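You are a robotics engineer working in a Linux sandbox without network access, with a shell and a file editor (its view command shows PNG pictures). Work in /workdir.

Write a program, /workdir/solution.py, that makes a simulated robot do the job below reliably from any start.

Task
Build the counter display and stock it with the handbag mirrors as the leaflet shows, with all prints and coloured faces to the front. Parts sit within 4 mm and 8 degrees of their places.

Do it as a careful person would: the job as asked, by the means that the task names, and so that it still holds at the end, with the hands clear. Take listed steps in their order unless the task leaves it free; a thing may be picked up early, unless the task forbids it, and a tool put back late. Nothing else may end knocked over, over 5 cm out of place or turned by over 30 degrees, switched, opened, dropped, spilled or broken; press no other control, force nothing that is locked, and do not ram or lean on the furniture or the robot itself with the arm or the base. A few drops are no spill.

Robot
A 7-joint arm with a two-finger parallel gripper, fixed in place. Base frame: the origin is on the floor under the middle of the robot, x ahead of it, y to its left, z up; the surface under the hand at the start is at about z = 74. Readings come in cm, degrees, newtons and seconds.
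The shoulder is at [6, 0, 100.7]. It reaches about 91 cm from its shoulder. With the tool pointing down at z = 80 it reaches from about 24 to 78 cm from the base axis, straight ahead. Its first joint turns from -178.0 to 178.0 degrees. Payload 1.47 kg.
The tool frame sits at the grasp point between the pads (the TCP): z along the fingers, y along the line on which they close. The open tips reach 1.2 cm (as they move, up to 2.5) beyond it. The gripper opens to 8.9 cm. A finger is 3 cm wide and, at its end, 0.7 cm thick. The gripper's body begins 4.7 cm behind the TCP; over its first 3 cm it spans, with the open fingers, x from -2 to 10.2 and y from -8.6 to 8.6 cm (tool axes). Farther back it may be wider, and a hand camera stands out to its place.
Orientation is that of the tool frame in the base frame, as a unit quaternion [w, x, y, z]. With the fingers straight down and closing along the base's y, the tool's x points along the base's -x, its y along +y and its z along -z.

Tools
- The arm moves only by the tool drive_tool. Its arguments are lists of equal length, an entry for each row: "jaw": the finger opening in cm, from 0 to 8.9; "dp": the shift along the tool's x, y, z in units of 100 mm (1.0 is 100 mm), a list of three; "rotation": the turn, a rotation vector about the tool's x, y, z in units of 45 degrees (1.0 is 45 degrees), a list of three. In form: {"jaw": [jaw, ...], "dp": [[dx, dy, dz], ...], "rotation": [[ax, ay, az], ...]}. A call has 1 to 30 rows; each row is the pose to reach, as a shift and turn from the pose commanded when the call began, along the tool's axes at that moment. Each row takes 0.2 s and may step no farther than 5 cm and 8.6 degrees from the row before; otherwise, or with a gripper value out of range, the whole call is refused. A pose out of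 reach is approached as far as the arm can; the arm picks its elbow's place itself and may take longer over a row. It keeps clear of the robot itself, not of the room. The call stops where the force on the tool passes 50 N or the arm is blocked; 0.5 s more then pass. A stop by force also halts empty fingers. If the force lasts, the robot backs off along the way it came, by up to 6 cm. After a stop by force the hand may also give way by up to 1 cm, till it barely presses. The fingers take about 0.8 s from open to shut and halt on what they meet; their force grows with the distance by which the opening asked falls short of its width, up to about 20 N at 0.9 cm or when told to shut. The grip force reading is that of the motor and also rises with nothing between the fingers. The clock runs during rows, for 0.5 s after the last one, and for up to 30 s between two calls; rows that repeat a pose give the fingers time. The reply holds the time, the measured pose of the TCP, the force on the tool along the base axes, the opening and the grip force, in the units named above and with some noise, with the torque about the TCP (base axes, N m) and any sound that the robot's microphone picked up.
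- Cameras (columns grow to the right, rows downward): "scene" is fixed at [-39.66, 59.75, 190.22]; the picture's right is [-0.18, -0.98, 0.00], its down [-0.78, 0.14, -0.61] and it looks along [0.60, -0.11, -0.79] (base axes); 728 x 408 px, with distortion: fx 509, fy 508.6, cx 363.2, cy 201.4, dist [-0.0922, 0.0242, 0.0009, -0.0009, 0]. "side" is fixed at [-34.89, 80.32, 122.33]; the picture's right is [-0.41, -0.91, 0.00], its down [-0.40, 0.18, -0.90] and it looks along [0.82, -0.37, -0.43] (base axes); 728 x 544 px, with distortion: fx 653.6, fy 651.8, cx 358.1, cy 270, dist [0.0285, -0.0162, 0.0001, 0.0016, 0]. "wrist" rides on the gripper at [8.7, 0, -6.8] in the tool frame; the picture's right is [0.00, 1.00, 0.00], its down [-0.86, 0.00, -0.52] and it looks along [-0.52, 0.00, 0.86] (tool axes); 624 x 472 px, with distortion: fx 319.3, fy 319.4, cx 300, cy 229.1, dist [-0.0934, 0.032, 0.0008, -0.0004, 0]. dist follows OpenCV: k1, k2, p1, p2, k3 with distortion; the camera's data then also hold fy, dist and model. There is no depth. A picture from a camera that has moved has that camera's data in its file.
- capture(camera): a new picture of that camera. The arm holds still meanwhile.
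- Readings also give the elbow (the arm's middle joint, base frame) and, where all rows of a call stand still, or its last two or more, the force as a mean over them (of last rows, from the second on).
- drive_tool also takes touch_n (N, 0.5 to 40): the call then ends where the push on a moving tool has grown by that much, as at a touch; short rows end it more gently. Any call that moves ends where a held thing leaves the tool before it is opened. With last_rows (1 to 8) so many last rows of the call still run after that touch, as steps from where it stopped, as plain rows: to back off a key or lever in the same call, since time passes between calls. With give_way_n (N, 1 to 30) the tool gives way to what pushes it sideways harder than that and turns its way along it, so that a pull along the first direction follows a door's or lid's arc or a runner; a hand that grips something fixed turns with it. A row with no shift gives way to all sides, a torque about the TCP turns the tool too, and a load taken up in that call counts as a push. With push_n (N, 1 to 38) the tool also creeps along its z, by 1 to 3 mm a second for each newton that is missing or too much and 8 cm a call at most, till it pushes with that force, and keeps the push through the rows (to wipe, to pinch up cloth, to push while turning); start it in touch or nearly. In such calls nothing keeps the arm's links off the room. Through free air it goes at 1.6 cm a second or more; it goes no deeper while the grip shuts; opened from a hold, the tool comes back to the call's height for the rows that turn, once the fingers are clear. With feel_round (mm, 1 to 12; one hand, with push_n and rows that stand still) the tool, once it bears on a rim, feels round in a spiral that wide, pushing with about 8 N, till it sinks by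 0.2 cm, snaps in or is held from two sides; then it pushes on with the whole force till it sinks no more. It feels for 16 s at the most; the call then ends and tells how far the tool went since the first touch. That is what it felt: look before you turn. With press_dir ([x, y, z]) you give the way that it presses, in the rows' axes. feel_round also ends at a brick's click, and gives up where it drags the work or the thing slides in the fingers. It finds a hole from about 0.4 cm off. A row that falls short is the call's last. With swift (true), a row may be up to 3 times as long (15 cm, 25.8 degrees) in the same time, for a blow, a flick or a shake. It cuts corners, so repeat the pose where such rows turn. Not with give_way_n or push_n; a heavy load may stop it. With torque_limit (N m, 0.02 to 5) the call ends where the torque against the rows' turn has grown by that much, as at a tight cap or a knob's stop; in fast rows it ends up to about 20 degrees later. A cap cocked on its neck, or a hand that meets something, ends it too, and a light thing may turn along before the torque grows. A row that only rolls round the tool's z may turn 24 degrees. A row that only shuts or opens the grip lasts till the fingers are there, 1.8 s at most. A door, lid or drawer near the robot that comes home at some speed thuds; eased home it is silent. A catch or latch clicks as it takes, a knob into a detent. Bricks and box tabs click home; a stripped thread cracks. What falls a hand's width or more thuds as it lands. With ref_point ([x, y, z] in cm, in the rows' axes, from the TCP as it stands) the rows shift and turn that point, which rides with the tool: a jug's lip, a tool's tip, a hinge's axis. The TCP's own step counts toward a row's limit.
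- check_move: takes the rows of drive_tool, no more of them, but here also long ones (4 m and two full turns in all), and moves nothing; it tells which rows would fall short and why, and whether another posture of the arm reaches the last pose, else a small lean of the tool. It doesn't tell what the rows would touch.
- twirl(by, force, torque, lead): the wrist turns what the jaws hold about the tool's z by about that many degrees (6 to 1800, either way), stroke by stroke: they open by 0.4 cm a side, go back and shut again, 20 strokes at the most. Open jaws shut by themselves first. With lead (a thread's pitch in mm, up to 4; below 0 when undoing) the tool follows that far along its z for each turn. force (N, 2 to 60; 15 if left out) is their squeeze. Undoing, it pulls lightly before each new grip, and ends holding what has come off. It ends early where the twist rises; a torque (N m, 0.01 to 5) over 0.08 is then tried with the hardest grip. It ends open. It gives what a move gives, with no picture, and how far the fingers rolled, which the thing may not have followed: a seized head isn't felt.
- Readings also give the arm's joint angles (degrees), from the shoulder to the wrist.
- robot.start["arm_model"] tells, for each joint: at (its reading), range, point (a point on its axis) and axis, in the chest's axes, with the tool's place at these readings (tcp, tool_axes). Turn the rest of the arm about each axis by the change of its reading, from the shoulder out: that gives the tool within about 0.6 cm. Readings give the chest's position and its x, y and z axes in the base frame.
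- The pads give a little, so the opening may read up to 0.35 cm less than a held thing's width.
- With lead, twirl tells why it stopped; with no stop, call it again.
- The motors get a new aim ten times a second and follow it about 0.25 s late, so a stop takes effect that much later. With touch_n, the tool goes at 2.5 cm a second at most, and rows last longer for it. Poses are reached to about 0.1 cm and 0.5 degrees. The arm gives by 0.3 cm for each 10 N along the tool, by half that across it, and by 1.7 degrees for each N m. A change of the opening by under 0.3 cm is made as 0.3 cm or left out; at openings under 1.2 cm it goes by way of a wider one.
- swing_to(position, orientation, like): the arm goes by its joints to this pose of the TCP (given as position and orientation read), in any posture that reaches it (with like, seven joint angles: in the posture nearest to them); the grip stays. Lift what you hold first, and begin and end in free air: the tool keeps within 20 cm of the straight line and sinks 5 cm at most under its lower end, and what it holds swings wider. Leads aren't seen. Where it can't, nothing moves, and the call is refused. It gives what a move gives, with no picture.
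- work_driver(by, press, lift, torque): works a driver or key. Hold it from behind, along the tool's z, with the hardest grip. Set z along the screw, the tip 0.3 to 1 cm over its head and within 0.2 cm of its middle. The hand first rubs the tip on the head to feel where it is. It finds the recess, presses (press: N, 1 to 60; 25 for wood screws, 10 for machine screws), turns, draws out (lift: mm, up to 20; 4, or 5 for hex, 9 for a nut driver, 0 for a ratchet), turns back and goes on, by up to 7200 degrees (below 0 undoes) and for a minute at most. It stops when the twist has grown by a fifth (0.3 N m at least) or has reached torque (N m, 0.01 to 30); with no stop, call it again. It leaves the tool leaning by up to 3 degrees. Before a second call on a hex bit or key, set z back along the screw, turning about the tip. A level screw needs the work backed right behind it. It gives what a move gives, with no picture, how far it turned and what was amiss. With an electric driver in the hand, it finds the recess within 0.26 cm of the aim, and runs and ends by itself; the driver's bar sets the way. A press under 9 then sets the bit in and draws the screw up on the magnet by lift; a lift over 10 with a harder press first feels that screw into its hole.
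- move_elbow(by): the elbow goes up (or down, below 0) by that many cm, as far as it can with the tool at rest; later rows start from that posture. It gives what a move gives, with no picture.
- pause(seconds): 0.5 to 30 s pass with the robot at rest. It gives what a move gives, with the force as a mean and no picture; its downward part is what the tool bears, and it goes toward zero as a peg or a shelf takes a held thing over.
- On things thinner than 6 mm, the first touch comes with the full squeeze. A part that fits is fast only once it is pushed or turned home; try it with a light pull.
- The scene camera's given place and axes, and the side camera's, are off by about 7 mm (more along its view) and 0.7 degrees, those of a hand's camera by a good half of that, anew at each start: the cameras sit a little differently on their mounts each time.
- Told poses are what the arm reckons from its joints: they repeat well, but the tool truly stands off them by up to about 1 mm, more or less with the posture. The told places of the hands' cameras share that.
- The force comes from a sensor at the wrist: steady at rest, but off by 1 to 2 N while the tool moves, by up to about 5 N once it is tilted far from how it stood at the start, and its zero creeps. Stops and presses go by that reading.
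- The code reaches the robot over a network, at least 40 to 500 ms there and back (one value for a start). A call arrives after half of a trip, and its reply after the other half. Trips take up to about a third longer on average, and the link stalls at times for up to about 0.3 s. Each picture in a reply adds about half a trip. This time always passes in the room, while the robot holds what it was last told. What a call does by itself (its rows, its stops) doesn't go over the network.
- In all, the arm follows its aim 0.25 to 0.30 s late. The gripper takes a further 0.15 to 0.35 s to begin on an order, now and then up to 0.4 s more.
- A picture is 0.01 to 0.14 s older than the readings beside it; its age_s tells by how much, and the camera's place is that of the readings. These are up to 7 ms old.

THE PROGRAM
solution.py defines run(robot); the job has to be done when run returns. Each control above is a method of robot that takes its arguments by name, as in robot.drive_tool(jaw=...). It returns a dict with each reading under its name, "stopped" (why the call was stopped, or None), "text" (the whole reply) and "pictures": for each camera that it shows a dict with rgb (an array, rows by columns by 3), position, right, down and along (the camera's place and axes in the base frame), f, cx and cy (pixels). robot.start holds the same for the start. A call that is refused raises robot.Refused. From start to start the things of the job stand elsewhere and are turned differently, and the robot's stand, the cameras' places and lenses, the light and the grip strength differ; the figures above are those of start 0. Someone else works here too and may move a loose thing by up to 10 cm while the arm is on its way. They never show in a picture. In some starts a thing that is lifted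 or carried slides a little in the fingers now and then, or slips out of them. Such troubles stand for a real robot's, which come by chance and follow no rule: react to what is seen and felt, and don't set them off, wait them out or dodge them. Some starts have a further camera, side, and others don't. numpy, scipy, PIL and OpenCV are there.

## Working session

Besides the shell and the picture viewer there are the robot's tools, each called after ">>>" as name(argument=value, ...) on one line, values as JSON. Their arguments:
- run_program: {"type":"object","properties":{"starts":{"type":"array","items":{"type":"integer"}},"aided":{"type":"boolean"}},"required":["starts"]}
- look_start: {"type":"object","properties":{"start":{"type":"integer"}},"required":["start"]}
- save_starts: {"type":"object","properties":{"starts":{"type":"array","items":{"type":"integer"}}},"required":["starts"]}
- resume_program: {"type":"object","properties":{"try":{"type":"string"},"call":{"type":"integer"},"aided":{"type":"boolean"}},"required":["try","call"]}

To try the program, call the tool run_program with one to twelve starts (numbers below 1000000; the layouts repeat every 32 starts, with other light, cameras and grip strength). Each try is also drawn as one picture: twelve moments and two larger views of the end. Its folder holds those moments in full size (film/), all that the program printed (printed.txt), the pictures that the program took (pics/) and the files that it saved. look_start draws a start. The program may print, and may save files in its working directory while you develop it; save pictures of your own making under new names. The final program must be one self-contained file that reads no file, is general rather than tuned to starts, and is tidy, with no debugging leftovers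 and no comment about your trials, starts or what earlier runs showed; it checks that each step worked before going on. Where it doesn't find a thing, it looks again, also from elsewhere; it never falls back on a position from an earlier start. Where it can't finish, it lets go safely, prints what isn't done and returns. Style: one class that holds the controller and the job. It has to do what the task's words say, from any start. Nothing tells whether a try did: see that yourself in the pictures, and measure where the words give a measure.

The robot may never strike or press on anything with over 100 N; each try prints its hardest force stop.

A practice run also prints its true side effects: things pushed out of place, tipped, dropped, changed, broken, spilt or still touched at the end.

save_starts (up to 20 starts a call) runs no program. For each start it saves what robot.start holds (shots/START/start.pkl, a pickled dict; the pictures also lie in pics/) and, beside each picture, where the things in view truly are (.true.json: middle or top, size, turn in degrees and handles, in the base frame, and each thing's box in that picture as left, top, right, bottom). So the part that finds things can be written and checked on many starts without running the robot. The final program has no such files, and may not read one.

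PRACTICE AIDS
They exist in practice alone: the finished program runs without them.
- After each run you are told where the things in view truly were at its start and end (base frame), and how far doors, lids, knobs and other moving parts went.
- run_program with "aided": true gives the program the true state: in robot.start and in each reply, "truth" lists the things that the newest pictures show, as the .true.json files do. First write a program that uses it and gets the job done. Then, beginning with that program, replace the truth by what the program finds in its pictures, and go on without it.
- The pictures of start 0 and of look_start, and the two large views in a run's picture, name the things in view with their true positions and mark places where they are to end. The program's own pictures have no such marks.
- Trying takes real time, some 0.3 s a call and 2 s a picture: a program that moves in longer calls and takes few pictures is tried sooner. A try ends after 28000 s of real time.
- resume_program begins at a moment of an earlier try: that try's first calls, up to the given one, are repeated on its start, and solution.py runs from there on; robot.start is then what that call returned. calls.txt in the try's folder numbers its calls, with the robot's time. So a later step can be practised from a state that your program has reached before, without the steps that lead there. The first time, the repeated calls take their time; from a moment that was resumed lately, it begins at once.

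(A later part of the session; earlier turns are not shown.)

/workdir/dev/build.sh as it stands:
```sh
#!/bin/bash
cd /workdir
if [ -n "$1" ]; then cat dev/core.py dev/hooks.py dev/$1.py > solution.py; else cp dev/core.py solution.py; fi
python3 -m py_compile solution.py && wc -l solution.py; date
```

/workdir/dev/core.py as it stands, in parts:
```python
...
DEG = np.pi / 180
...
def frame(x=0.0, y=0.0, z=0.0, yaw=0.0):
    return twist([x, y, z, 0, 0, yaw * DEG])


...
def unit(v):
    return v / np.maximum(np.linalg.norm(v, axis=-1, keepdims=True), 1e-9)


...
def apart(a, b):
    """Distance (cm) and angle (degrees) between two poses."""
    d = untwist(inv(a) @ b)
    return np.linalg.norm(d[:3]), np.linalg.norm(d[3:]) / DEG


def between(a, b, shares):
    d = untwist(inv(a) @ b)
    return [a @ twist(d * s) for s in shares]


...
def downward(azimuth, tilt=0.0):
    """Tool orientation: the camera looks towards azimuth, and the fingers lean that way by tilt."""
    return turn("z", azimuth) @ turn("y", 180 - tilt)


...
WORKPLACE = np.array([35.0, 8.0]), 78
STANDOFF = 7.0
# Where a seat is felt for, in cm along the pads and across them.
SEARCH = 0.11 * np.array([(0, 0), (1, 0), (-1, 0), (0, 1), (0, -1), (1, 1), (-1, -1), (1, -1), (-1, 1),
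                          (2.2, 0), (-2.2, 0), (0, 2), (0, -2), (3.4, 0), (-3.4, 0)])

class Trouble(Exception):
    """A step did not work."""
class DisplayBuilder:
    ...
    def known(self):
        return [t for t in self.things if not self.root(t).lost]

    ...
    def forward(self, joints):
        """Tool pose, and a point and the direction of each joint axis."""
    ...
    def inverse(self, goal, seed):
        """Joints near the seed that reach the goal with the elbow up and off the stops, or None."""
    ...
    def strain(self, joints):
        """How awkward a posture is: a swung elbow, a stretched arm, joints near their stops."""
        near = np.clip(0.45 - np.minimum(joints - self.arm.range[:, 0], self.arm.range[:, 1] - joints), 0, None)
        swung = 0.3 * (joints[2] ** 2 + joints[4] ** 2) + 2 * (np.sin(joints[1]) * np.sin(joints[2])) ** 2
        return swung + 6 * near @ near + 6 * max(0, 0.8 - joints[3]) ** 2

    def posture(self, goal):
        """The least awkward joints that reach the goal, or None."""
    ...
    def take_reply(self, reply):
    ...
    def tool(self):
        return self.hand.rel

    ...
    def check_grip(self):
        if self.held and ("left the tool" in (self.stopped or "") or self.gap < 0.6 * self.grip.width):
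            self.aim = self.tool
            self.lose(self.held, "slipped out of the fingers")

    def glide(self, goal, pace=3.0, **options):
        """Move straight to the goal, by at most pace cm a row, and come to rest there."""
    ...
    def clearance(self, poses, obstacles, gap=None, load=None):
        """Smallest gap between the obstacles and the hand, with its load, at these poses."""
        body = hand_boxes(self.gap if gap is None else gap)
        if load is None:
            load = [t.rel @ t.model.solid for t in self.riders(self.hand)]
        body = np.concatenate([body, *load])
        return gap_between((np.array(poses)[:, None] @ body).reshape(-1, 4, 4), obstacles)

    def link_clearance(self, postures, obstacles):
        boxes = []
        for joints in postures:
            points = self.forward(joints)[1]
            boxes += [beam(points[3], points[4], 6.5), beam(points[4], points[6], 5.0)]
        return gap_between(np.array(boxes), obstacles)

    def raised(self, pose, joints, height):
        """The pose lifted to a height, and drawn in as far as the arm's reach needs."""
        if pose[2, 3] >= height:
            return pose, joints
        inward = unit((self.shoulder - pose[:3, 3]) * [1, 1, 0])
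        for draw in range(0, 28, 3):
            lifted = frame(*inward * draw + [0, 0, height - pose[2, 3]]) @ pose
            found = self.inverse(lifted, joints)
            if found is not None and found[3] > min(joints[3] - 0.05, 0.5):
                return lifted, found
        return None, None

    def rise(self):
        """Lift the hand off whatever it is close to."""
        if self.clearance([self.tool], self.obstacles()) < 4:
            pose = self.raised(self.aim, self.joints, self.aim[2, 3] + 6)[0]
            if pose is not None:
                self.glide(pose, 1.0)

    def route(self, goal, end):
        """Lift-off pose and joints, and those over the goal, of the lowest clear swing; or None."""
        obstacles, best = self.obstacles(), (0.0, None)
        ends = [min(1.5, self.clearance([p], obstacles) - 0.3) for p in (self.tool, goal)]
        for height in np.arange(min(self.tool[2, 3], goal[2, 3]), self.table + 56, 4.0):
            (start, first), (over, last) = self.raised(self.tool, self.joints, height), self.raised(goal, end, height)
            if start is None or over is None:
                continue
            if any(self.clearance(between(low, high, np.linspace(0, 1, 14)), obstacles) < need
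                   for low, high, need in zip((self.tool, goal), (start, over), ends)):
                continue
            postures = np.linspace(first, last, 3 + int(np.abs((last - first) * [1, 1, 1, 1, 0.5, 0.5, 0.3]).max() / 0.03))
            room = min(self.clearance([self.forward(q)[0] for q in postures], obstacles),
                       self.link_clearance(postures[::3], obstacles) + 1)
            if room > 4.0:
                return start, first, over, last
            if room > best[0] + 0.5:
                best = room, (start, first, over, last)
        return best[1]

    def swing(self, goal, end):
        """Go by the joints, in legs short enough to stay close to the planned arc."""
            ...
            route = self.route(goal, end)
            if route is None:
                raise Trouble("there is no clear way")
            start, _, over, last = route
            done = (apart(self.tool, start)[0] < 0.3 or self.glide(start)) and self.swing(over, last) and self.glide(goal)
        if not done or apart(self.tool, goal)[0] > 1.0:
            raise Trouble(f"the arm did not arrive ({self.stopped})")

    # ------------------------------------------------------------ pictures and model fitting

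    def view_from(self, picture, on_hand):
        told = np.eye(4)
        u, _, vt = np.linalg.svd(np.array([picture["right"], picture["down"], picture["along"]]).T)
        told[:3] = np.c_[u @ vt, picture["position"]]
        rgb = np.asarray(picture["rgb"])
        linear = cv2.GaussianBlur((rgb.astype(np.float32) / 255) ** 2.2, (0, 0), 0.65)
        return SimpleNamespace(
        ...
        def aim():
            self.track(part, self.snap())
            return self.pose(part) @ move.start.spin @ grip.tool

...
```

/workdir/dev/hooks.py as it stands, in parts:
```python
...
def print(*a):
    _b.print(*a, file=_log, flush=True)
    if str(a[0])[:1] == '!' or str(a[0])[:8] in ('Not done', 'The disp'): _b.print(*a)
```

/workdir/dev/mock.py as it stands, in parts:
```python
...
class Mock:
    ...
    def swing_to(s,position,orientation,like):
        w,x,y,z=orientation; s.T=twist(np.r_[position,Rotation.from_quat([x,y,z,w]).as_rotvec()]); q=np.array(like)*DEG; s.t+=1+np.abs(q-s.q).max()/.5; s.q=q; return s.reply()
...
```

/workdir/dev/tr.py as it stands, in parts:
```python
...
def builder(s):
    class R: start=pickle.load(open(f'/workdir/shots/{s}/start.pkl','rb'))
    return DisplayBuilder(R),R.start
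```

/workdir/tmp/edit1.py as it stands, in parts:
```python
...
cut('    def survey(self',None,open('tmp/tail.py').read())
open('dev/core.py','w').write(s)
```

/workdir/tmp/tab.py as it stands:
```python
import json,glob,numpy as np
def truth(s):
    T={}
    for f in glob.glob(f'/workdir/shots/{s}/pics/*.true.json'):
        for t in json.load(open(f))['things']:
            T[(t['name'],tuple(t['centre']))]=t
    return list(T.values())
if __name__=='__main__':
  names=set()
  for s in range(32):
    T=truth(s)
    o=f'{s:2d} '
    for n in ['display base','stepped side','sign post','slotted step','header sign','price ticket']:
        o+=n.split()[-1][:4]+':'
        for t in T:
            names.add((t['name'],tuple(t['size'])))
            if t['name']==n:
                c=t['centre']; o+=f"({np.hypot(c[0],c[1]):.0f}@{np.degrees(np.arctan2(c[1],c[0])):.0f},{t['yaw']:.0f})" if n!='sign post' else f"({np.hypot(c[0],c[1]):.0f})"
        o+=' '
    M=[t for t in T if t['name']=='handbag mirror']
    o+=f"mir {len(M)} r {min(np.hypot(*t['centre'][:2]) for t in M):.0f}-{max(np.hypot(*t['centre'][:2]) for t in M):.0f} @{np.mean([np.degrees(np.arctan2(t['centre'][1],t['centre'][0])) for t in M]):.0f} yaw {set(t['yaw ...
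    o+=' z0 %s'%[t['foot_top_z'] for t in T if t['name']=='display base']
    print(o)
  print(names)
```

```bash
cd /workdir; cat dev/hooks.py; echo -----; cat dev/exp8.py; echo -----; cat dev/exp10.py; echo ----; cat dev/st.py; echo ----; cat dev/mock.py; echo ----; cat dev/t_plan.py; echo ----; cat dev/t_fall.py
```

```text
# ======== development hooks
import pickle, time, os
np.set_printoptions(precision=3, suppress=True, linewidth=170)
def p6(T):
    d = untwist(T); return np.round(np.r_[d[:3], d[3:] / DEG], 2).tolist()
MID = {'side': 3.85, 'step': 0.9, 'post': 9.65, 'ticket': 1.6, 'header': 2.75}
class Dev(DisplayBuilder):
    nv = 0
    def take_reply(self, r):
        self.last = r
        extra = [l for l in r['text'].split('\n') if l.split(':')[0] not in r or 'sound' in l.split(':')[0] or 'heard' in l]
        if extra or r['stopped']: print('   reply t', r['t'], (r['stopped'] or '')[:70], extra)
        return super().take_reply(r)
    def glide(self, goal, pace=3.0, **o):
        r = super().glide(goal, pace, **o)
        if ('touch_n' in o or 'push_n' in o) and getattr(self, 'verbose', 1): print('     glide', pace, o, 'err', p6(frame(*(self.tool[:3,3]-goal[:3,3])) @ twist(np.r_[0,0,0,untwist(self.tool @ inv(goal))[3:]])), 'F', self.force)
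        return r
    def plan_for(self, seat):
        t0 = time.time(); p = super().plan_for(seat)
        if p is None: return p
        G = p.start.pose @ p.grip.tool; E = p.end.pose @ p.grip.tool
        print(f" plan {p.part.kind} -> {p.end.name} cost {p.cost:.2f} pinch {p6(p.grip.tool @ p.grip.pinch)[:3]} w {p.grip.width} gcost {p.grip.cost} look {np.round(p.grip.tool[:3,0],2)} z {np.round(p.grip.tool[:3,2],2)} worldz {np.round(G[:3,2],2)} -> {np.round(E[:3,2],2)} open {p.grip.opening} {time.time()-t0:.1f}s")
        return p
    def drag(self, part, tool, shift):
        print(f"  nudge {part.kind} {np.round(shift, 1).tolist()} from {np.round(self.middle(part), 1).tolist()} tilt {np.arccos(min(1, -tool[2, 2])) / DEG:.0f}"); super().drag(part, tool, shift)
    def fill(self, seat):
        print('\n==', seat.name, 't', self.last['t']); super().fill(seat)
    def inspect(self):
        print('\n== inspect', 't', self.last['t']); super().inspect()
    def search(self, thing, views, centre, radius):
        q = getattr(self, 'quiet', 0); self.quiet = 1; t0 = time.time(); r = super().search(thing, views, centre, radius); self.quiet = q
        print(f"  search {thing.kind} r {radius} v{[v.n for v in views]} share {r.share:.2f} n {r.count} {p6(r.pose)} {time.time()-t0:.1f}s {self.true_off(thing, r.pose, views)}"); return r
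    def true_off(self, thing, pose, views):
        T = [t for v in views for t in (getattr(v, 'truth', None) or [])]
        if not T: return ''
        c = apply(pose, [0, 0, MID.get(thing.kind, 3.0)]); t = min(T, key=lambda t: np.linalg.norm(c - t['centre']))
        return f"TRUE {t['name']} off {np.round(t['centre'] - c, 2)} tilt {t['tilt']} vs {np.arccos(min(1, pose[2, 2])) / DEG:.0f}"
    def right_way_round(self, thing, views):
        self.quiet = 1; r = super().right_way_round(thing, views); self.quiet = 0
        print(f"  found? {thing.kind} v{[v.n for v in views]} share {r.share:.2f} n {r.count} {p6(r.pose)} {self.true_off(thing, r.pose, views)}"); return r
    def set_jaw(self, o):
        super().set_jaw(o)
        if o == 0: print('     shut', self.gap, self.last['grip_force'], self.force)
    def insert(self, part, seat, spin):
        super().insert(part, seat, spin); print('     seated', p6(inv(self.seat_pose(seat) @ spin) @ self.pose(part)))
    def snap(self, camera='wrist'):
        rep = self.robot.capture(camera=camera)
        v = self.view_from(rep['pictures'][camera], camera == 'wrist'); self.hand.rel = v.tool; v.n = self.nv; self.nv += 1
        T = rep.get('truth'); T = v.truth = T if T is None or isinstance(T, list) else T['things']
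        if T and self.riders(self.hand):
            p = self.riders(self.hand)[0]; c = apply(self.pose(p), [0, 0, MID.get(p.kind, 3.0)])
            t = min(T, key=lambda t: np.linalg.norm(c - t['centre']))
            print(f"     TRUTH v{v.n} {t['name']} off(tool axes) {np.round((t['centre'] - c) @ self.tool[:3, :3], 2)} dz {t['centre'][2] - c[2]:.2f} tilt {t['tilt']} vs {np.arccos(min(1, self.pose(p)[2, 2])) / DEG:.0f} yaw {(t['yaw'] - heading(self.pose(p)[:, 0]) + 90) % 180 - 90:.0f} gap {self.gap}")
        os.makedirs('v', exist_ok=True)
        ix = lambda t: None if t is None else -1 if t is self.hand else [i for i, u in enumerate(self.things) if u is t][0]
        pickle.dump(dict(view={k: x for k, x in vars(v).items() if k not in ('linear', 'maps')}, mount=self.mount_error, table=self.table, t=self.last['t'],
                         things=[(t.kind, t.rel, ix(t.on), t.placed) for t in self.things]), open(f'v/{v.n:03d}.pkl', 'wb'))
        return v
    def fit(self, group, views, spread, axes=None, start=None, calibrate=False, hunt=True):
        t0 = time.time(); th = group[0]
        before = start if start is not None else th.rel if th.on is self.hand else self.pose(th)
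        r = super().fit(group, views, spread, axes, start, calibrate, hunt)
        ax = before if axes is None else axes
        if getattr(self, 'quiet', 0): return r
        print(f"   fit {th.kind}{'*' if th.on is self.hand else ''}+{len(group)-1} v{[getattr(v,'n',-1) for v in views]} share {r.share:.2f} n {r.count} d {p6(inv(ax) @ r.pose @ inv(before) @ ax)} sd {np.round(np.sqrt(np.diag(r.doubt))/[1,1,1,DEG,DEG,DEG],2).tolist()} {time.time()-t0:.1f}s")
        return r
    def locate(self, thing, views, *a, **k):
        self.quiet = 1; t0 = time.time(); r = super().locate(thing, views, *a, **k); self.quiet = 0
        print('  locate', thing.kind, r, p6(thing.rel), f'{time.time()-t0:.1f}s'); return r

import builtins as _b, sys as _s
_log = open('log.txt', 'w')
def print(*a):
    _b.print(*a, file=_log, flush=True)
    if str(a[0])[:1] == '!' or str(a[0])[:8] in ('Not done', 'The disp'): _b.print(*a)
-----
def run(robot):
    b = Dev(robot); b.run(); print('! t', b.last['t'], 'views', b.nv)
-----
class Thrower(Dev):
    """every mirror is let go once at a random place on its way; every other recovery starts with a drag"""
    doom = None
    def set_down(self, move):
        part = move.part
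        if not hasattr(part, 'dropped') and self.rng.random() < ODDS.get(part.kind, ODDS['mirror']):
            part.dropped = True
            src, dst = self.middle(part), move.end.pose[:3, 3]
            fence = cv2.convexHull(self.area.astype(np.float32))
            for _ in range(200):
                c = src + (dst - src) * self.rng.uniform(0, 1) + self.rng.normal(0, 8, 3); c[2] = self.table + self.rng.uniform(9, 14) + MID.get(part.kind, 0) * .7
                goal = frame(*c) @ turn('z', self.rng.uniform(-40, 40)) @ frame(*-src) @ self.aim @ turn('y', self.rng.choice([-15, 15]))
                if cv2.pointPolygonTest(fence, c[:2].tolist(), True) > -1 and self.clearance([goal], self.obstacles()) > 3 and self.posture(goal) is not None and \
                        gap_between(frame(*c[:2], self.table) @ box(-1, 1, -1, 1, 0, 9)[None], self.obstacles()[:-1]) > (0.5 if _ < 100 else -9): break
            self.travel(goal)
            print('  DROP', part.kind, 'put')
            self.put(part, self.pose(part), None); self.set_jaw(min(8.9, self.gap + 1.5)); part.pull = self.rng.random() < PULL
            part.on, part.rel = self.hand, inv(self.tool) @ part.rel
            self.lose(part, 'was dropped')
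        part.dropped = True
        super().set_down(move)
    def advance(self, seat):
        for part in self.spare(seat.kind):
            if getattr(part, 'pull', 0) and not self.held:
                part.pull = 0
                way = self.plan_drag(part)
                if way: self.drag(part, *way)
        return super().advance(seat)
ODDS = {'side': .3, 'step': .15, 'post': .3, 'ticket': .5, 'header': .5, 'mirror': .6}; PULL = .4
def run(robot):
    b = Thrower(robot); b.rng = np.random.default_rng(int(abs(b.joints[0]) * 1e4 + np.asarray(robot.start['pictures']['wrist']['rgb']).sum() % 1000)); b.run()
----
"""story of a run: st.py RUN [START] [verbose]"""
import sys,re,glob
V=len(sys.argv)>3
for f in sorted(glob.glob(f'/workdir/runs/{int(sys.argv[1]):03d}_start{sys.argv[2] if len(sys.argv)>2 else "*"}/log.txt')):
    print('##',f.split('/')[-2])
    for blk in open(f).read().split('\n== ')[1:]:
        L=blk.split('\n'); o=[]; n=0; bad=False
        for l in L[1:]+['END']:
            if "glide 0.1 {" in l: n+=1; continue
            if l.startswith(('  DROP','  found?',' plan','     seated','  nudge')) or l[:1].isupper():
                if n>2: o.append(f'[{n} tries]'); bad|=n>3
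                n=0
            if l.startswith('  DROP'): o.append('DROP:'+l.split()[2]); bad=True
            elif l.startswith('  found?'):
                m=re.search(r'v\[(\d+).*share (\S+)',l); t=re.search(r'off \[(.*)\] tilt (\d+) vs (\d+)',l)
                o.append(f'F(v{m[1]} {m[2]}'+(f' {sum(float(x)**2 for x in t[1].split())**.5:.1f} {t[2]}:{t[3]})' if t else ')'))
            elif l.startswith(' plan'):
                m=re.search(r'-> (.*) cost (\S+).* w (\S+) gcost (\S+)',l); o.append(f'>{m[1] if m[1][:4] in ("slot","spot") else "seat"} c{float(m[2]):.0f} w{m[3]}g{float(m[4]):.0f}')
            elif l.startswith('  nudge'): o.append(l.strip())
            elif l[:1].isupper() and l!='END' and 'was dropped' not in l and not l.startswith(('The display is','Not done')): o.append('<'+l.split(': ')[-1].replace('the ','')[:34]+'>'); bad=True
        if bad: print('  ',''.join(w[:3] for w in L[0].split(' t ')[0].replace('mirror of the','').replace('row','').split()),' '.join(o))
----
"""kinematic stand-in for the robot: moves exactly, pictures are the start's"""
import pickle, sys, numpy as np
sys.path.insert(0,'/workdir/tmp'); sys.path.insert(0,'/workdir/dev')
import core as C
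from core import *
from tab import truth
class Mock:
    class Refused(Exception): pass
    def __init__(s,n):
        s.start=pickle.load(open(f'/workdir/shots/{n}/start.pkl','rb')); s.start['truth']=truth(n)
        s.k=C.DisplayBuilder(s); s.q=s.k.joints.copy(); s.T=s.k.forward(s.q)[0]; s.gap=8.9; s.t=0; s.width=0
    def reply(s):
        x,y,z,w=Rotation.from_matrix(s.T[:3,:3]).as_quat()
        return {'t':round(s.t,1),'text':'t: 0','stopped':None,'position':s.T[:3,3].tolist(),'orientation':[w,x,y,z],'joint angles':(s.q/DEG).tolist(),'finger_gap':s.gap,'ft_force':[0,0,0],'moment':[0,0,0],'grip_force':0}
    def drive_tool(s,jaw,dp,rotation,**k):
        assert len(jaw)<=30; O=s.T
        for d,r in zip(dp,rotation):
            T=O@twist(np.r_[np.array(d)*10,np.array(r)*45*DEG]); a,b=apart(s.T,T); assert a<5 and b<8.6,(a,b); s.T=T; s.t+=.2
        q=s.k.inverse(s.T,s.q)
        if q is None: print('   MOCK: unreachable',s.T[:3,3])
        else: s.q=q
        s.gap=max(jaw[-1],s.width if jaw[-1]==0 else 0); s.t+=.7; return s.reply()
    def swing_to(s,position,orientation,like):
        w,x,y,z=orientation; s.T=twist(np.r_[position,Rotation.from_quat([x,y,z,w]).as_rotvec()]); q=np.array(like)*DEG; s.t+=1+np.abs(q-s.q).max()/.5; s.q=q; return s.reply()
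    def capture(s,camera):
        p=dict(s.start['pictures'][camera])
        if camera=='wrist':
            c=s.T@MOUNT; p.update(position=c[:3,3],right=c[:3,0],down=c[:3,1],along=c[:3,2])
        return {'pictures':{camera:p}}
----
"""planner on true layouts: cost per seat"""
from tr import *
import time
for s in eval(sys.argv[1]):
    b,_=builder(s); from_truth(b,s); o=f'{s:2d} '
    b.area=np.array([t.rel[:2,3] for t in b.things if t.on is None]); b.list_seats()
    t0=time.time()
    for seat in b.seats:
        try:
            p=b.plan_for(seat); part=p.part
            tilt=lambda T: np.degrees(np.arccos(-T[2,2])); A,B=p.start.pose@p.grip.tool,p.end.pose@p.grip.tool
            o+=f'{seat.kind[:2]}{p.cost:.1f}'+(f'[{(p.grip.tool@p.grip.pinch)[1,3]:.1f}]' if seat.kind=='side' else '')+(f'({tilt(A):.0f},{tilt(B):.0f})' if max(tilt(A),tilt(B))>25 else '')+(f'B{p.grip.cost:.0f}' if p.grip.cost>=1.5 else '')+('' if p.end.seat is seat else '>'+p.end.name)+' '
        except Trouble:
            part=[t for t in b.things if t.kind==seat.kind and not t.placed][0]; o+=f'{seat.kind[:2]}XXX '
        b.put(part,b.seat_pose(seat),b.base); part.placed=True; seat.part=part
    print(o,f'{time.time()-t0:.0f}s',flush=True)
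----
"""planner on random fallen poses: t_fall.py KINDS N"""
from vs import *
import time, os
from collections import Counter
rng=np.random.default_rng(int(sys.argv[3]) if len(sys.argv)>3 else 0)
RUNS=['20_0','20_2','20_4','20_5','20_7','20_8','19_12','19_14','19_33','19_35','19_36','19_37']
def state(r,k):
    n=0
    while True:
        n+=1
        d=pickle.load(open(f'{rundir(r)}/v/{n:03d}.pkl','rb'))
        if any(t[2]==-1 for t in d['things']): break
    b,v=load(r,n-1); b.base=b.things[0]
    b.area=np.array([t.rel[:2,3] for t in b.things if t.on is None]); b.list_seats()
    for s in b.seats[:k]:
        p=b.spare(s.kind)[0]; b.put(p,b.seat_pose(s),b.base); p.placed=True; s.part=p
    return b
IDX={'side':[0,1],'step':[2,3,4],'post':[5,6],'ticket':[7],'header':[8],'mirror':list(range(9,18))}
for kind in sys.argv[1].split(','):
    res=Counter()
    for i in range(int(sys.argv[2])):
        r=RUNS[i%len(RUNS)]; k=rng.choice(IDX[kind]); b=state(r,k); seat=b.seats[k]
        part=b.spare(seat.kind)[0]
        for t in b.spare(seat.kind)[1:]: t.kind,t.placed=t.kind,True
        src=b.middle(part); dst=b.seat_pose(seat)[:3,3]; ob=b.obstacles([part])[:-1]
        fence=cv2.convexHull(b.area.astype(np.float32))
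        while True:
            c=src+(dst-src)*max(0,rng.uniform(-.6,1))+rng.normal(0,7,3); ri=rng.integers(1,len(RESTS[part.kind]) if kind!='step' else 4)
            P=frame(c[0],c[1],b.table,rng.uniform(0,360))@RESTS[part.kind][ri]
            if gap_between(P@part.model.solid,ob)>0 and cv2.pointPolygonTest(fence,c[:2].tolist(),True)>-9 and np.linalg.norm(c[:2])>28: break
        part.on,part.rel,part.loose=None,P,True
        o=''; t0=time.time()
        for _ in range(5):
            if kind=='post': part.rel=part.rel@turn('z',heading(part.rel[2,:2])-90)
            m=b.plan_for(seat)
            if m: o+=f'c{m.cost:.0f} w{m.grip.width}g{m.grip.cost:.1f}>{m.end.name[:6]}'; break
            w=b.plan_drag(part)
            if not w or _==4: o+='NONE'; break
            o+=f'drag{np.linalg.norm(w[1]):.0f} '; part.rel=frame(*w[1])@part.rel
        if 'NONE' in o:
            for Q in (P,part.rel):
                keep=part.rel; part.rel=Q; st=b.stances(part)[0]; O=b.obstacles([part])
                o+=' '+str(dict(Counter(g.width for g in GRIPS[part.kind] if (Q@g.tool)[2,2]<.1 and b.station_cost(part,st,g,O)<99))); part.rel=keep
            im=np.full((480,400,3),255,np.uint8); f=lambda p:np.c_[200-p[:,1]*3+30,440-p[:,0]*4*0-p[:,0]*3-60].astype(np.int32)
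            for bx in ob: cv2.polylines(im,[cv2.convexHull(f(corners(bx[None])[0]))],True,(90,90,90))
            for Q,col in ((P,(255,0,0)),(part.rel,(0,0,255))):
                for bx in Q@part.model.solid: cv2.polylines(im,[cv2.convexHull(f(corners(bx[None])[0]))],True,col)
            cv2.circle(im,tuple(f(b.shoulder[None])[0].tolist()),5,(0,150,0)); cv2.putText(im,f'{r} {part.kind} {ri}',(5,20),0,.6,(0,0,0),1)
            for st in {s.name:s for s in b.stopovers(part)}.values(): cv2.circle(im,tuple(f(st.pose[None,:3,3])[0].tolist()),3,(0,150,0),-1)
            cv2.imwrite(f'/workdir/tmp/none_{kind}_{i}.png',im[:400,:,::-1])
        res['NONE' if 'NONE' in o else 'drag' if 'drag' in o else 'plan']+=1
        if 'NONE' in o or 'drag' in o or os.environ.get('V'): print(' ',r,k,part.kind,ri,f'r{np.linalg.norm(c[:2]):.0f} gap{gap_between(P@part.model.solid,ob):.1f}',o,f'{time.time()-t0:.0f}s',flush=True)
    print(kind,dict(res),flush=True)
```

```bash
cd /workdir; ls runs | tail -12; ls runs/022_start3 | head; grep -n -i "refus" runs/02*/calls.txt | head -20; sed -n 1,12p runs/021_start100/calls.txt; cat dev/t_r1.py; cat dev/vs.py; cat dev/tr.py
```

```text
020_start7
020_start8
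021_start100
021_start101
021_start102
021_start103
021_start104
021_start105
022_start1
022_start3
022_start6
022_start9
calls.txt
film
film.png
log.txt
pics
printed.txt
solution.py
v
1 1.8 s drive_tool
2 4.1 s swing_to
3 6.3 s swing_to
4 7.3 s drive_tool
5 7.4 s capture
6 10.0 s drive_tool
7 10.1 s capture
8 11.7 s swing_to
9 12.7 s drive_tool
10 12.7 s capture
11 15.4 s drive_tool
12 15.4 s capture
from vs import *
b,v=load('22_3',317); g=load('22_3',318)[1].tool
b.joints=b.posture(b.tool); b.aim=b.tool; end=b.posture(g)
print((b.joints/DEG).round(),(end/DEG).round())
start,first,over,last=b.route(g,end); print(start[:3,3].round(),over[:3,3].round(),(first/DEG).round(),(last/DEG).round())
O=b.obstacles()
for q in np.linspace(first,last,14):
    T,P,A=b.forward(q); print(T[:3,3].round(),T[:3,2].round(1),'elbow',P[3].round(),'wrist',P[5].round(),P[6].round(),round(b.clearance([T],O),1),round(b.link_clearance([q],O),1))
"""contact sheet of a run's saved views: vs.py RUN "[ids]" [cols] [scale] [overlay]"""
import sys, glob, pickle, numpy as np, cv2
sys.path.insert(0,'/workdir/dev'); sys.path.insert(0,'/workdir/tmp')
import core as C
from core import *
from types import SimpleNamespace as NS
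class R:
    start=pickle.load(open('/workdir/shots/16/start.pkl','rb'))
def rundir(r):
    r=str(r).split('_'); return sorted(glob.glob(f'/workdir/runs/{int(r[0]):03d}_start'+(r[1] if len(r)>1 else '*')))[0]
def load(r,n,b=None):
    d=pickle.load(open(f'{rundir(r)}/v/{n:03d}.pkl','rb'))
    b=b or DisplayBuilder(R); v=NS(**d['view']); v.maps=None
    v.linear=cv2.GaussianBlur((v.rgb.astype(np.float32)/255)**2.2,(0,0),0.65)
    b.mount_error=d['mount']; b.table=d['table']; b.hand.rel=v.tool; b.things=[]; b.gap=v.gap
    for k,rel,on,pl in d['things']: b.add(k,rel).placed=pl
    for t,(k,rel,on,pl) in zip(b.things,d['things']): t.on=None if on is None else b.hand if on==-1 else b.things[on]
    return b,v
def draw(b,v,sc=1,things=None,crop=None):
    im=v.rgb; x0=y0=0
    if crop is not None: x0,y0,x1,y1=crop; im=im[y0:y1,x0:x1]
    im=cv2.resize(im,None,fx=sc,fy=sc,interpolation=cv2.INTER_CUBIC if sc>1 else cv2.INTER_AREA)
    for t in (b.things if things is None else things):
        P=b.pose(t); s=b.outline(v,moved(P,t.model.edges),np.concatenate([P@grown(t.model.boxes,-.015),b.blockers(v,[t])]))
        for p in s.pixels: cv2.circle(im,tuple((((p-[x0,y0]+.5)*sc-.5)*16).astype(int).tolist()),12 if sc>1.5 else 6,(0,255,0),-1,cv2.LINE_AA,4)
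    return im
def sheet(ims,cols,path='/workdir/tmp/a.png'):
    h=max(i.shape[0] for i in ims); w=max(i.shape[1] for i in ims)
    S=np.zeros((h*((len(ims)+cols-1)//cols),w*cols,3),np.uint8)
    for k,i in enumerate(ims): S[k//cols*h:k//cols*h+i.shape[0],k%cols*w:k%cols*w+i.shape[1]]=i
    cv2.imwrite(path,S[...,::-1])
if __name__=='__main__':
    a=sys.argv; ids=list(eval(a[2])); cols=int(a[3]) if len(a)>3 else 3; sc=float(a[4]) if len(a)>4 else 1; ov=int(a[5]) if len(a)>5 else 0
    crop=eval(a[6]) if len(a)>6 else None
    ims=[]
    for n in ids:
        b,v=load(a[1],n); im=draw(b,v,sc,None if ov else [],crop); im=np.ascontiguousarray(im)
        cv2.putText(im,str(n),(5,18),0,.6,(255,0,0),2); ims.append(im)
    sheet(ims,cols)
def ortho(b,v,P,x0,x1,y0,y1,res=60,grid=True):
    """plane z=0 of P"""
    X,Y=np.meshgrid(np.arange(x0,x1,1/res),np.arange(y1,y0,-1/res))
    px,ok=b.project(v,apply(P,np.stack([X,Y,0*X],-1)))
    im=cv2.remap(v.rgb,px.astype(np.float32),None,cv2.INTER_CUBIC); im[~ok]=0
    im=(255*(im/255.)**.7).astype(np.uint8)
    if grid:
        for x in np.arange(np.ceil(x0*2)/2,x1,.5):
            for y in np.arange(np.ceil(y0*2)/2,y1,.5): cv2.circle(im,(int(round((x-x0)*res)),int(round((y1-y)*res))),2 if x%1==0 and y%1==0 else 1,(0,255,0) if x*y else (255,0,0),-1)
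    return im
from vs import *
from tab import truth
def from_truth(b,s):
    T=truth(s); b.things=[]
    g = lambda n: [t for t in T if t['name'] == n]
    P = lambda t, z=None: frame(t['centre'][0], t['centre'][1], t['foot_top_z'][0] if z is None else z, t['yaw'])
    b.base = b.add('base', P(g('display base')[0]))
    for t in g('slotted step'): b.add('step', P(t))
    S=g('stepped side'); c=np.mean([t['centre'] for t in S],0)
    r = b.add('parts rack', frame(c[0],c[1],74,S[0]['yaw']) @ frame(-4.5))
    for x in (7, 2): b.add('side', frame(x, 0, 2.6), r)
    for x, y in ((-3.5, -1), (-6.7, 3.8)): b.add('post', frame(x, y, .6), r)
    r = b.add('sign rack', P(g('price ticket')[0], 74) @ frame(0, 2.5)); b.add('ticket', frame(0, -2.5, .9), r)
    h=b.add('header', P(g('header sign')[0]))
    if h.rel[2,3]>74.3: b.put(h,h.rel,r)
    M = g('handbag mirror'); c = np.mean([t['centre'] for t in M], 0)
    r = b.add('mirror rack', frame(c[0], c[1], 74, M[0]['yaw']) @ frame(3.75))
    for k, y in (('yellow', -4.2), ('blue', 0), ('pink', 4.2)):
        for x in (7.5, 0, -7.5): b.add(k, frame(x, y, .6), r)
def builder(s):
    class R: start=pickle.load(open(f'/workdir/shots/{s}/start.pkl','rb'))
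    return DisplayBuilder(R),R.start
```

```bash
cd /workdir; python3 - <<'E'
s=open('dev/core.py').read()
a=s.index('    def raised(self, pose, joints, height):'); b=s.index('    # ------------------------------------------------------------ pictures and model fitting')
new='''    def raised(self, pose, joints, height):
        """The pose lifted to a height, and drawn in as far as the arm's reach needs."""
        if pose[2, 3] > height - 1:
            return pose, joints
        inward = unit((self.shoulder - pose[:3, 3]) * [1, 1, 0])
        for draw in range(0, 28, 3):
            lifted = frame(*inward * draw + [0, 0, height - pose[2, 3]]) @ pose
            found = self.inverse(lifted, joints)
            if found is not None and found[3] > min(joints[3] - 0.05, 0.5):
                return lifted, found
        return None, None

    def rise(self):
        """Lift the hand off whatever it is close to."""
        if self.clearance([self.tool], self.obstacles()) < 4:
            pose = self.raised(self.aim, self.joints, self.aim[2, 3] + 6)[0]
            if pose is not None:
                self.glide(pose, 1.0)

    def route(self, goal, end):
        """The lift-off pose, and the pose and joints over the goal, of the lowest clear swing."""
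        obstacles, best = self.obstacles(), (0.0, None)
        ends = [min(1.5, self.clearance([p], obstacles) - 0.3) for p in (self.tool, goal)]
        for height in np.arange(4 * (min(self.tool[2, 3], goal[2, 3]) // 4), self.table + 56, 4.0):
            (start, first), (over, last) = self.raised(self.tool, self.joints, height), self.raised(goal, end, height)
            if start is None or over is None:
                continue
            if any(self.clearance(between(low, high, np.linspace(0, 1, 14)), obstacles) < need
                   for low, high, need in zip((self.tool, goal), (start, over), ends)):
                continue
            postures = np.linspace(first, last, 3 + int(np.abs((last - first) * SWEEP).max() / 0.03))
            room = min(self.clearance([self.forward(q)[0] for q in postures], obstacles),
                       self.link_clearance(postures[::3], obstacles) + 1)
            if room > 4.0:
                return start, over, last
            if room > best[0] + 0.5:
                best = room, (start, over, last)
        if best[1] is None:
            raise Trouble("there is no clear way")
        return best[1]

    def swing(self, goal, end):
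        """Go by the joints, in legs short enough to stay close to the planned arc; False if stopped."""
        begin, done = self.joints, 0.0
        leg = 1 / (int(np.abs((end - begin) * SWEEP).max() / (65 * DEG)) + 1)
        while done < 0.999:
            joints = begin + (end - begin) * min(1, done + leg)
            pose = goal if done + leg > 0.999 else self.forward(joints)[0]
            x, y, z, w = Rotation.from_matrix(pose[:3, :3]).as_quat().tolist()
            try:
                self.take_reply(self.robot.swing_to(position=pose[:3, 3].tolist(), orientation=[w, x, y, z],
                                                    like=(joints / DEG).tolist()))
            except self.robot.Refused:
                leg /= 2
                if leg < 0.03:
                    raise Trouble("the arm cannot swing that way") from None
                continue
            self.aim, done = self.tool if self.stopped else pose, done + leg
            self.check_grip()
            if self.stopped:
                return False
        return True

    def travel(self, goal):
        """Bring the hand to the goal, clear of everything that is known."""
        end = self.posture(goal)
        if end is None:
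            raise Trouble("a pose is out of reach")
        obstacles, going = self.obstacles(), True
        need = min(2.0, self.clearance([self.tool, goal], obstacles) - 0.3)
        if np.abs(end - self.joints).max() > 35 * DEG or \\
                self.clearance(between(self.tool, goal, np.linspace(0, 1, 20)), obstacles) < need:
            start, over, last = self.route(goal, end)
            while going and start is not self.tool:
                going = self.glide(start) and apart(self.tool, start)[0] < 1.0
                start, over, last = self.route(goal, end)
            going = going and self.swing(over, last)
        if not (going and self.glide(goal)) or apart(self.tool, goal)[0] > 1.0:
            raise Trouble(f"the arm did not arrive ({self.stopped})")

'''
s=s[:a]+new+s[b:]
s=s.replace('''STANDOFF = 7.0
''','''STANDOFF = 7.0
# How far each joint sweeps the hand, against the first.
SWEEP = np.array([1, 1, 1, 1, 0.5, 0.5, 0.3])
''')
s=s.replace('''        """How awkward a posture is: a swung elbow, a stretched arm, joints near their stops."""''','''        """How awkward a posture is: a swung elbow, a stretched arm or wrist, joints near their stops."""''')
open('dev/core.py','w').write(s)
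E
cd dev; cat > t_q.py <<'E'
from tr import *
b,st=builder(0)
print((b.arm.range/DEG).round())
for q4 in (100,120,140,150,160,165,170,180):
    q=np.array([0,30,0,q4,0,60,0])*DEG; T,P,A=b.forward(q); print(q4,np.linalg.norm(P[5]-b.shoulder).round(1),np.linalg.norm(P[4]-b.shoulder).round(1))
for r in (30,45,60,70,80,88):
  for tilt in (-40,0,30,60):
    q=b.posture(frame(r,0,80)@downward(0 if 0 else 180,-tilt))
    q2=b.posture(frame(r,0,80)@downward(90,0)) if tilt==0 else None
    print(r,tilt,None if q is None else ((q/DEG).round().tolist(),round(b.strain(q),2)), None if q2 is None else (q2/DEG).round().tolist())
E
python3 t_q.py
```

```text
[[-175.  175.]
 [-116.  118.]
 [-175.  175.]
 [  -3.  181.]
 [-175.  175.]
 [ -95.  178.]
 [-175.  175.]]
100 50.9 50.9
120 43.1 43.1
140 34.2 34.2
150 29.3 29.3
160 24.2 24.2
165 21.7 21.7
170 19.1 19.1
180 13.9 13.9
30 -40 ([-0.0, 8.0, -0.0, 140.0, -0.0, 72.0, -0.0], np.float64(0.0)) None
30 0 ([44.0, -40.0, -56.0, 171.0, -49.0, 46.0, 33.0], np.float64(1.53)) [44.0, -40.0, -56.0, 171.0, -49.0, 46.0, 123.0]
30 30 ([-1.0, -24.0, 11.0, 171.0, 165.0, -3.0, -155.0], np.float64(3.48)) None
30 60 None None
45 -40 ([-0.0, 31.0, 0.0, 105.0, -0.0, 84.0, -0.0], np.float64(0.0)) None
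45 0 ([-0.0, 3.0, -0.0, 145.0, -0.0, 32.0, -0.0], np.float64(0.0)) [-0.0, 3.0, -0.0, 145.0, -0.0, 32.0, 90.0]
45 30 ([0.0, 2.0, -0.0, 168.0, -0.0, -19.0, 0.0], np.float64(0.28)) None
45 60 None None
60 -40 ([-0.0, 67.0, 0.0, 41.0, -0.0, 112.0, -0.0], np.float64(0.05)) None
60 0 ([-0.0, 26.0, -0.0, 112.0, -0.0, 42.0, -0.0], np.float64(0.0)) [-0.0, 26.0, -0.0, 112.0, -0.0, 42.0, 90.0]
60 30 ([-0.0, 20.0, 0.0, 138.0, 0.0, -8.0, -0.0], np.float64(0.0)) None
60 60 ([-0.0, 39.0, 0.0, 144.0, -0.0, -62.0, -0.0], np.float64(0.0)) None
70 -40 None None
70 0 ([-0.0, 44.0, 0.0, 82.0, -0.0, 54.0, -0.0], np.float64(0.0)) [-0.0, 44.0, 0.0, 82.0, -0.0, 54.0, 90.0]
70 30 ([-0.0, 33.0, 0.0, 115.0, 0.0, 2.0, -0.0], np.float64(0.0)) None
70 60 ([-0.0, 45.0, 0.0, 124.0, -0.0, -48.0, -0.0], np.float64(0.0)) None
80 -40 None None
80 0 None None
80 30 ([-0.0, 48.0, 0.0, 87.0, -0.0, 15.0, -0.0], np.float64(0.0)) None
80 60 ([-0.0, 55.0, 0.0, 99.0, -0.0, -34.0, -0.0], np.float64(0.0)) None
88 -40 None None
88 0 None None
88 30 ([-0.0, 68.0, 0.0, 50.0, -0.0, 32.0, -0.0], np.float64(0.0)) None
88 60 ([-0.0, 67.0, 0.0, 73.0, -0.0, -20.0, -0.0], np.float64(0.0)) None
```

```bash
cd /workdir; python3 - <<'E'
s=open('dev/core.py').read()
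s=s.replace("a stretched arm or wrist, joints","a stretched arm, joints")
open('dev/core.py','w').write(s)
h=open('dev/hooks.py').read()
h=h.replace('''class Dev(DisplayBuilder):
    nv = 0
''','''class Spy:
    def __init__(s, robot, b): s._r, s._b = robot, b
    def __getattr__(s, k): return getattr(s._r, k)
    def swing_to(s, **k):
        q0, t0 = np.round(s._b.joints / DEG).tolist(), s._b.last['t']
        try: r = s._r.swing_to(**k)
        except s._r.Refused as e:
            print('   swing REFUSED', str(e)[:200], q0, np.round(k['like']).tolist(), np.round(s._b.tool[:3, 3]).tolist(), np.round(k['position']).tolist()); raise
        d = np.abs(np.array(r['joint angles']) - k['like']).max()
        if d > 6 or r['t'] - t0 > 7: print('   swing OFF', round(d), 'dt', round(r['t'] - t0, 1), q0, np.round(k['like']).tolist(), np.round(r['joint angles']).tolist())
        return r
class Dev(DisplayBuilder):
    nv = 0
    def __init__(self, robot):
        super().__init__(robot); self.robot = Spy(robot, self)
''')
open('dev/hooks.py','w').write(h)
E
dev/build.sh exp8
```

```text
1824 solution.py
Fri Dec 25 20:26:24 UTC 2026
```

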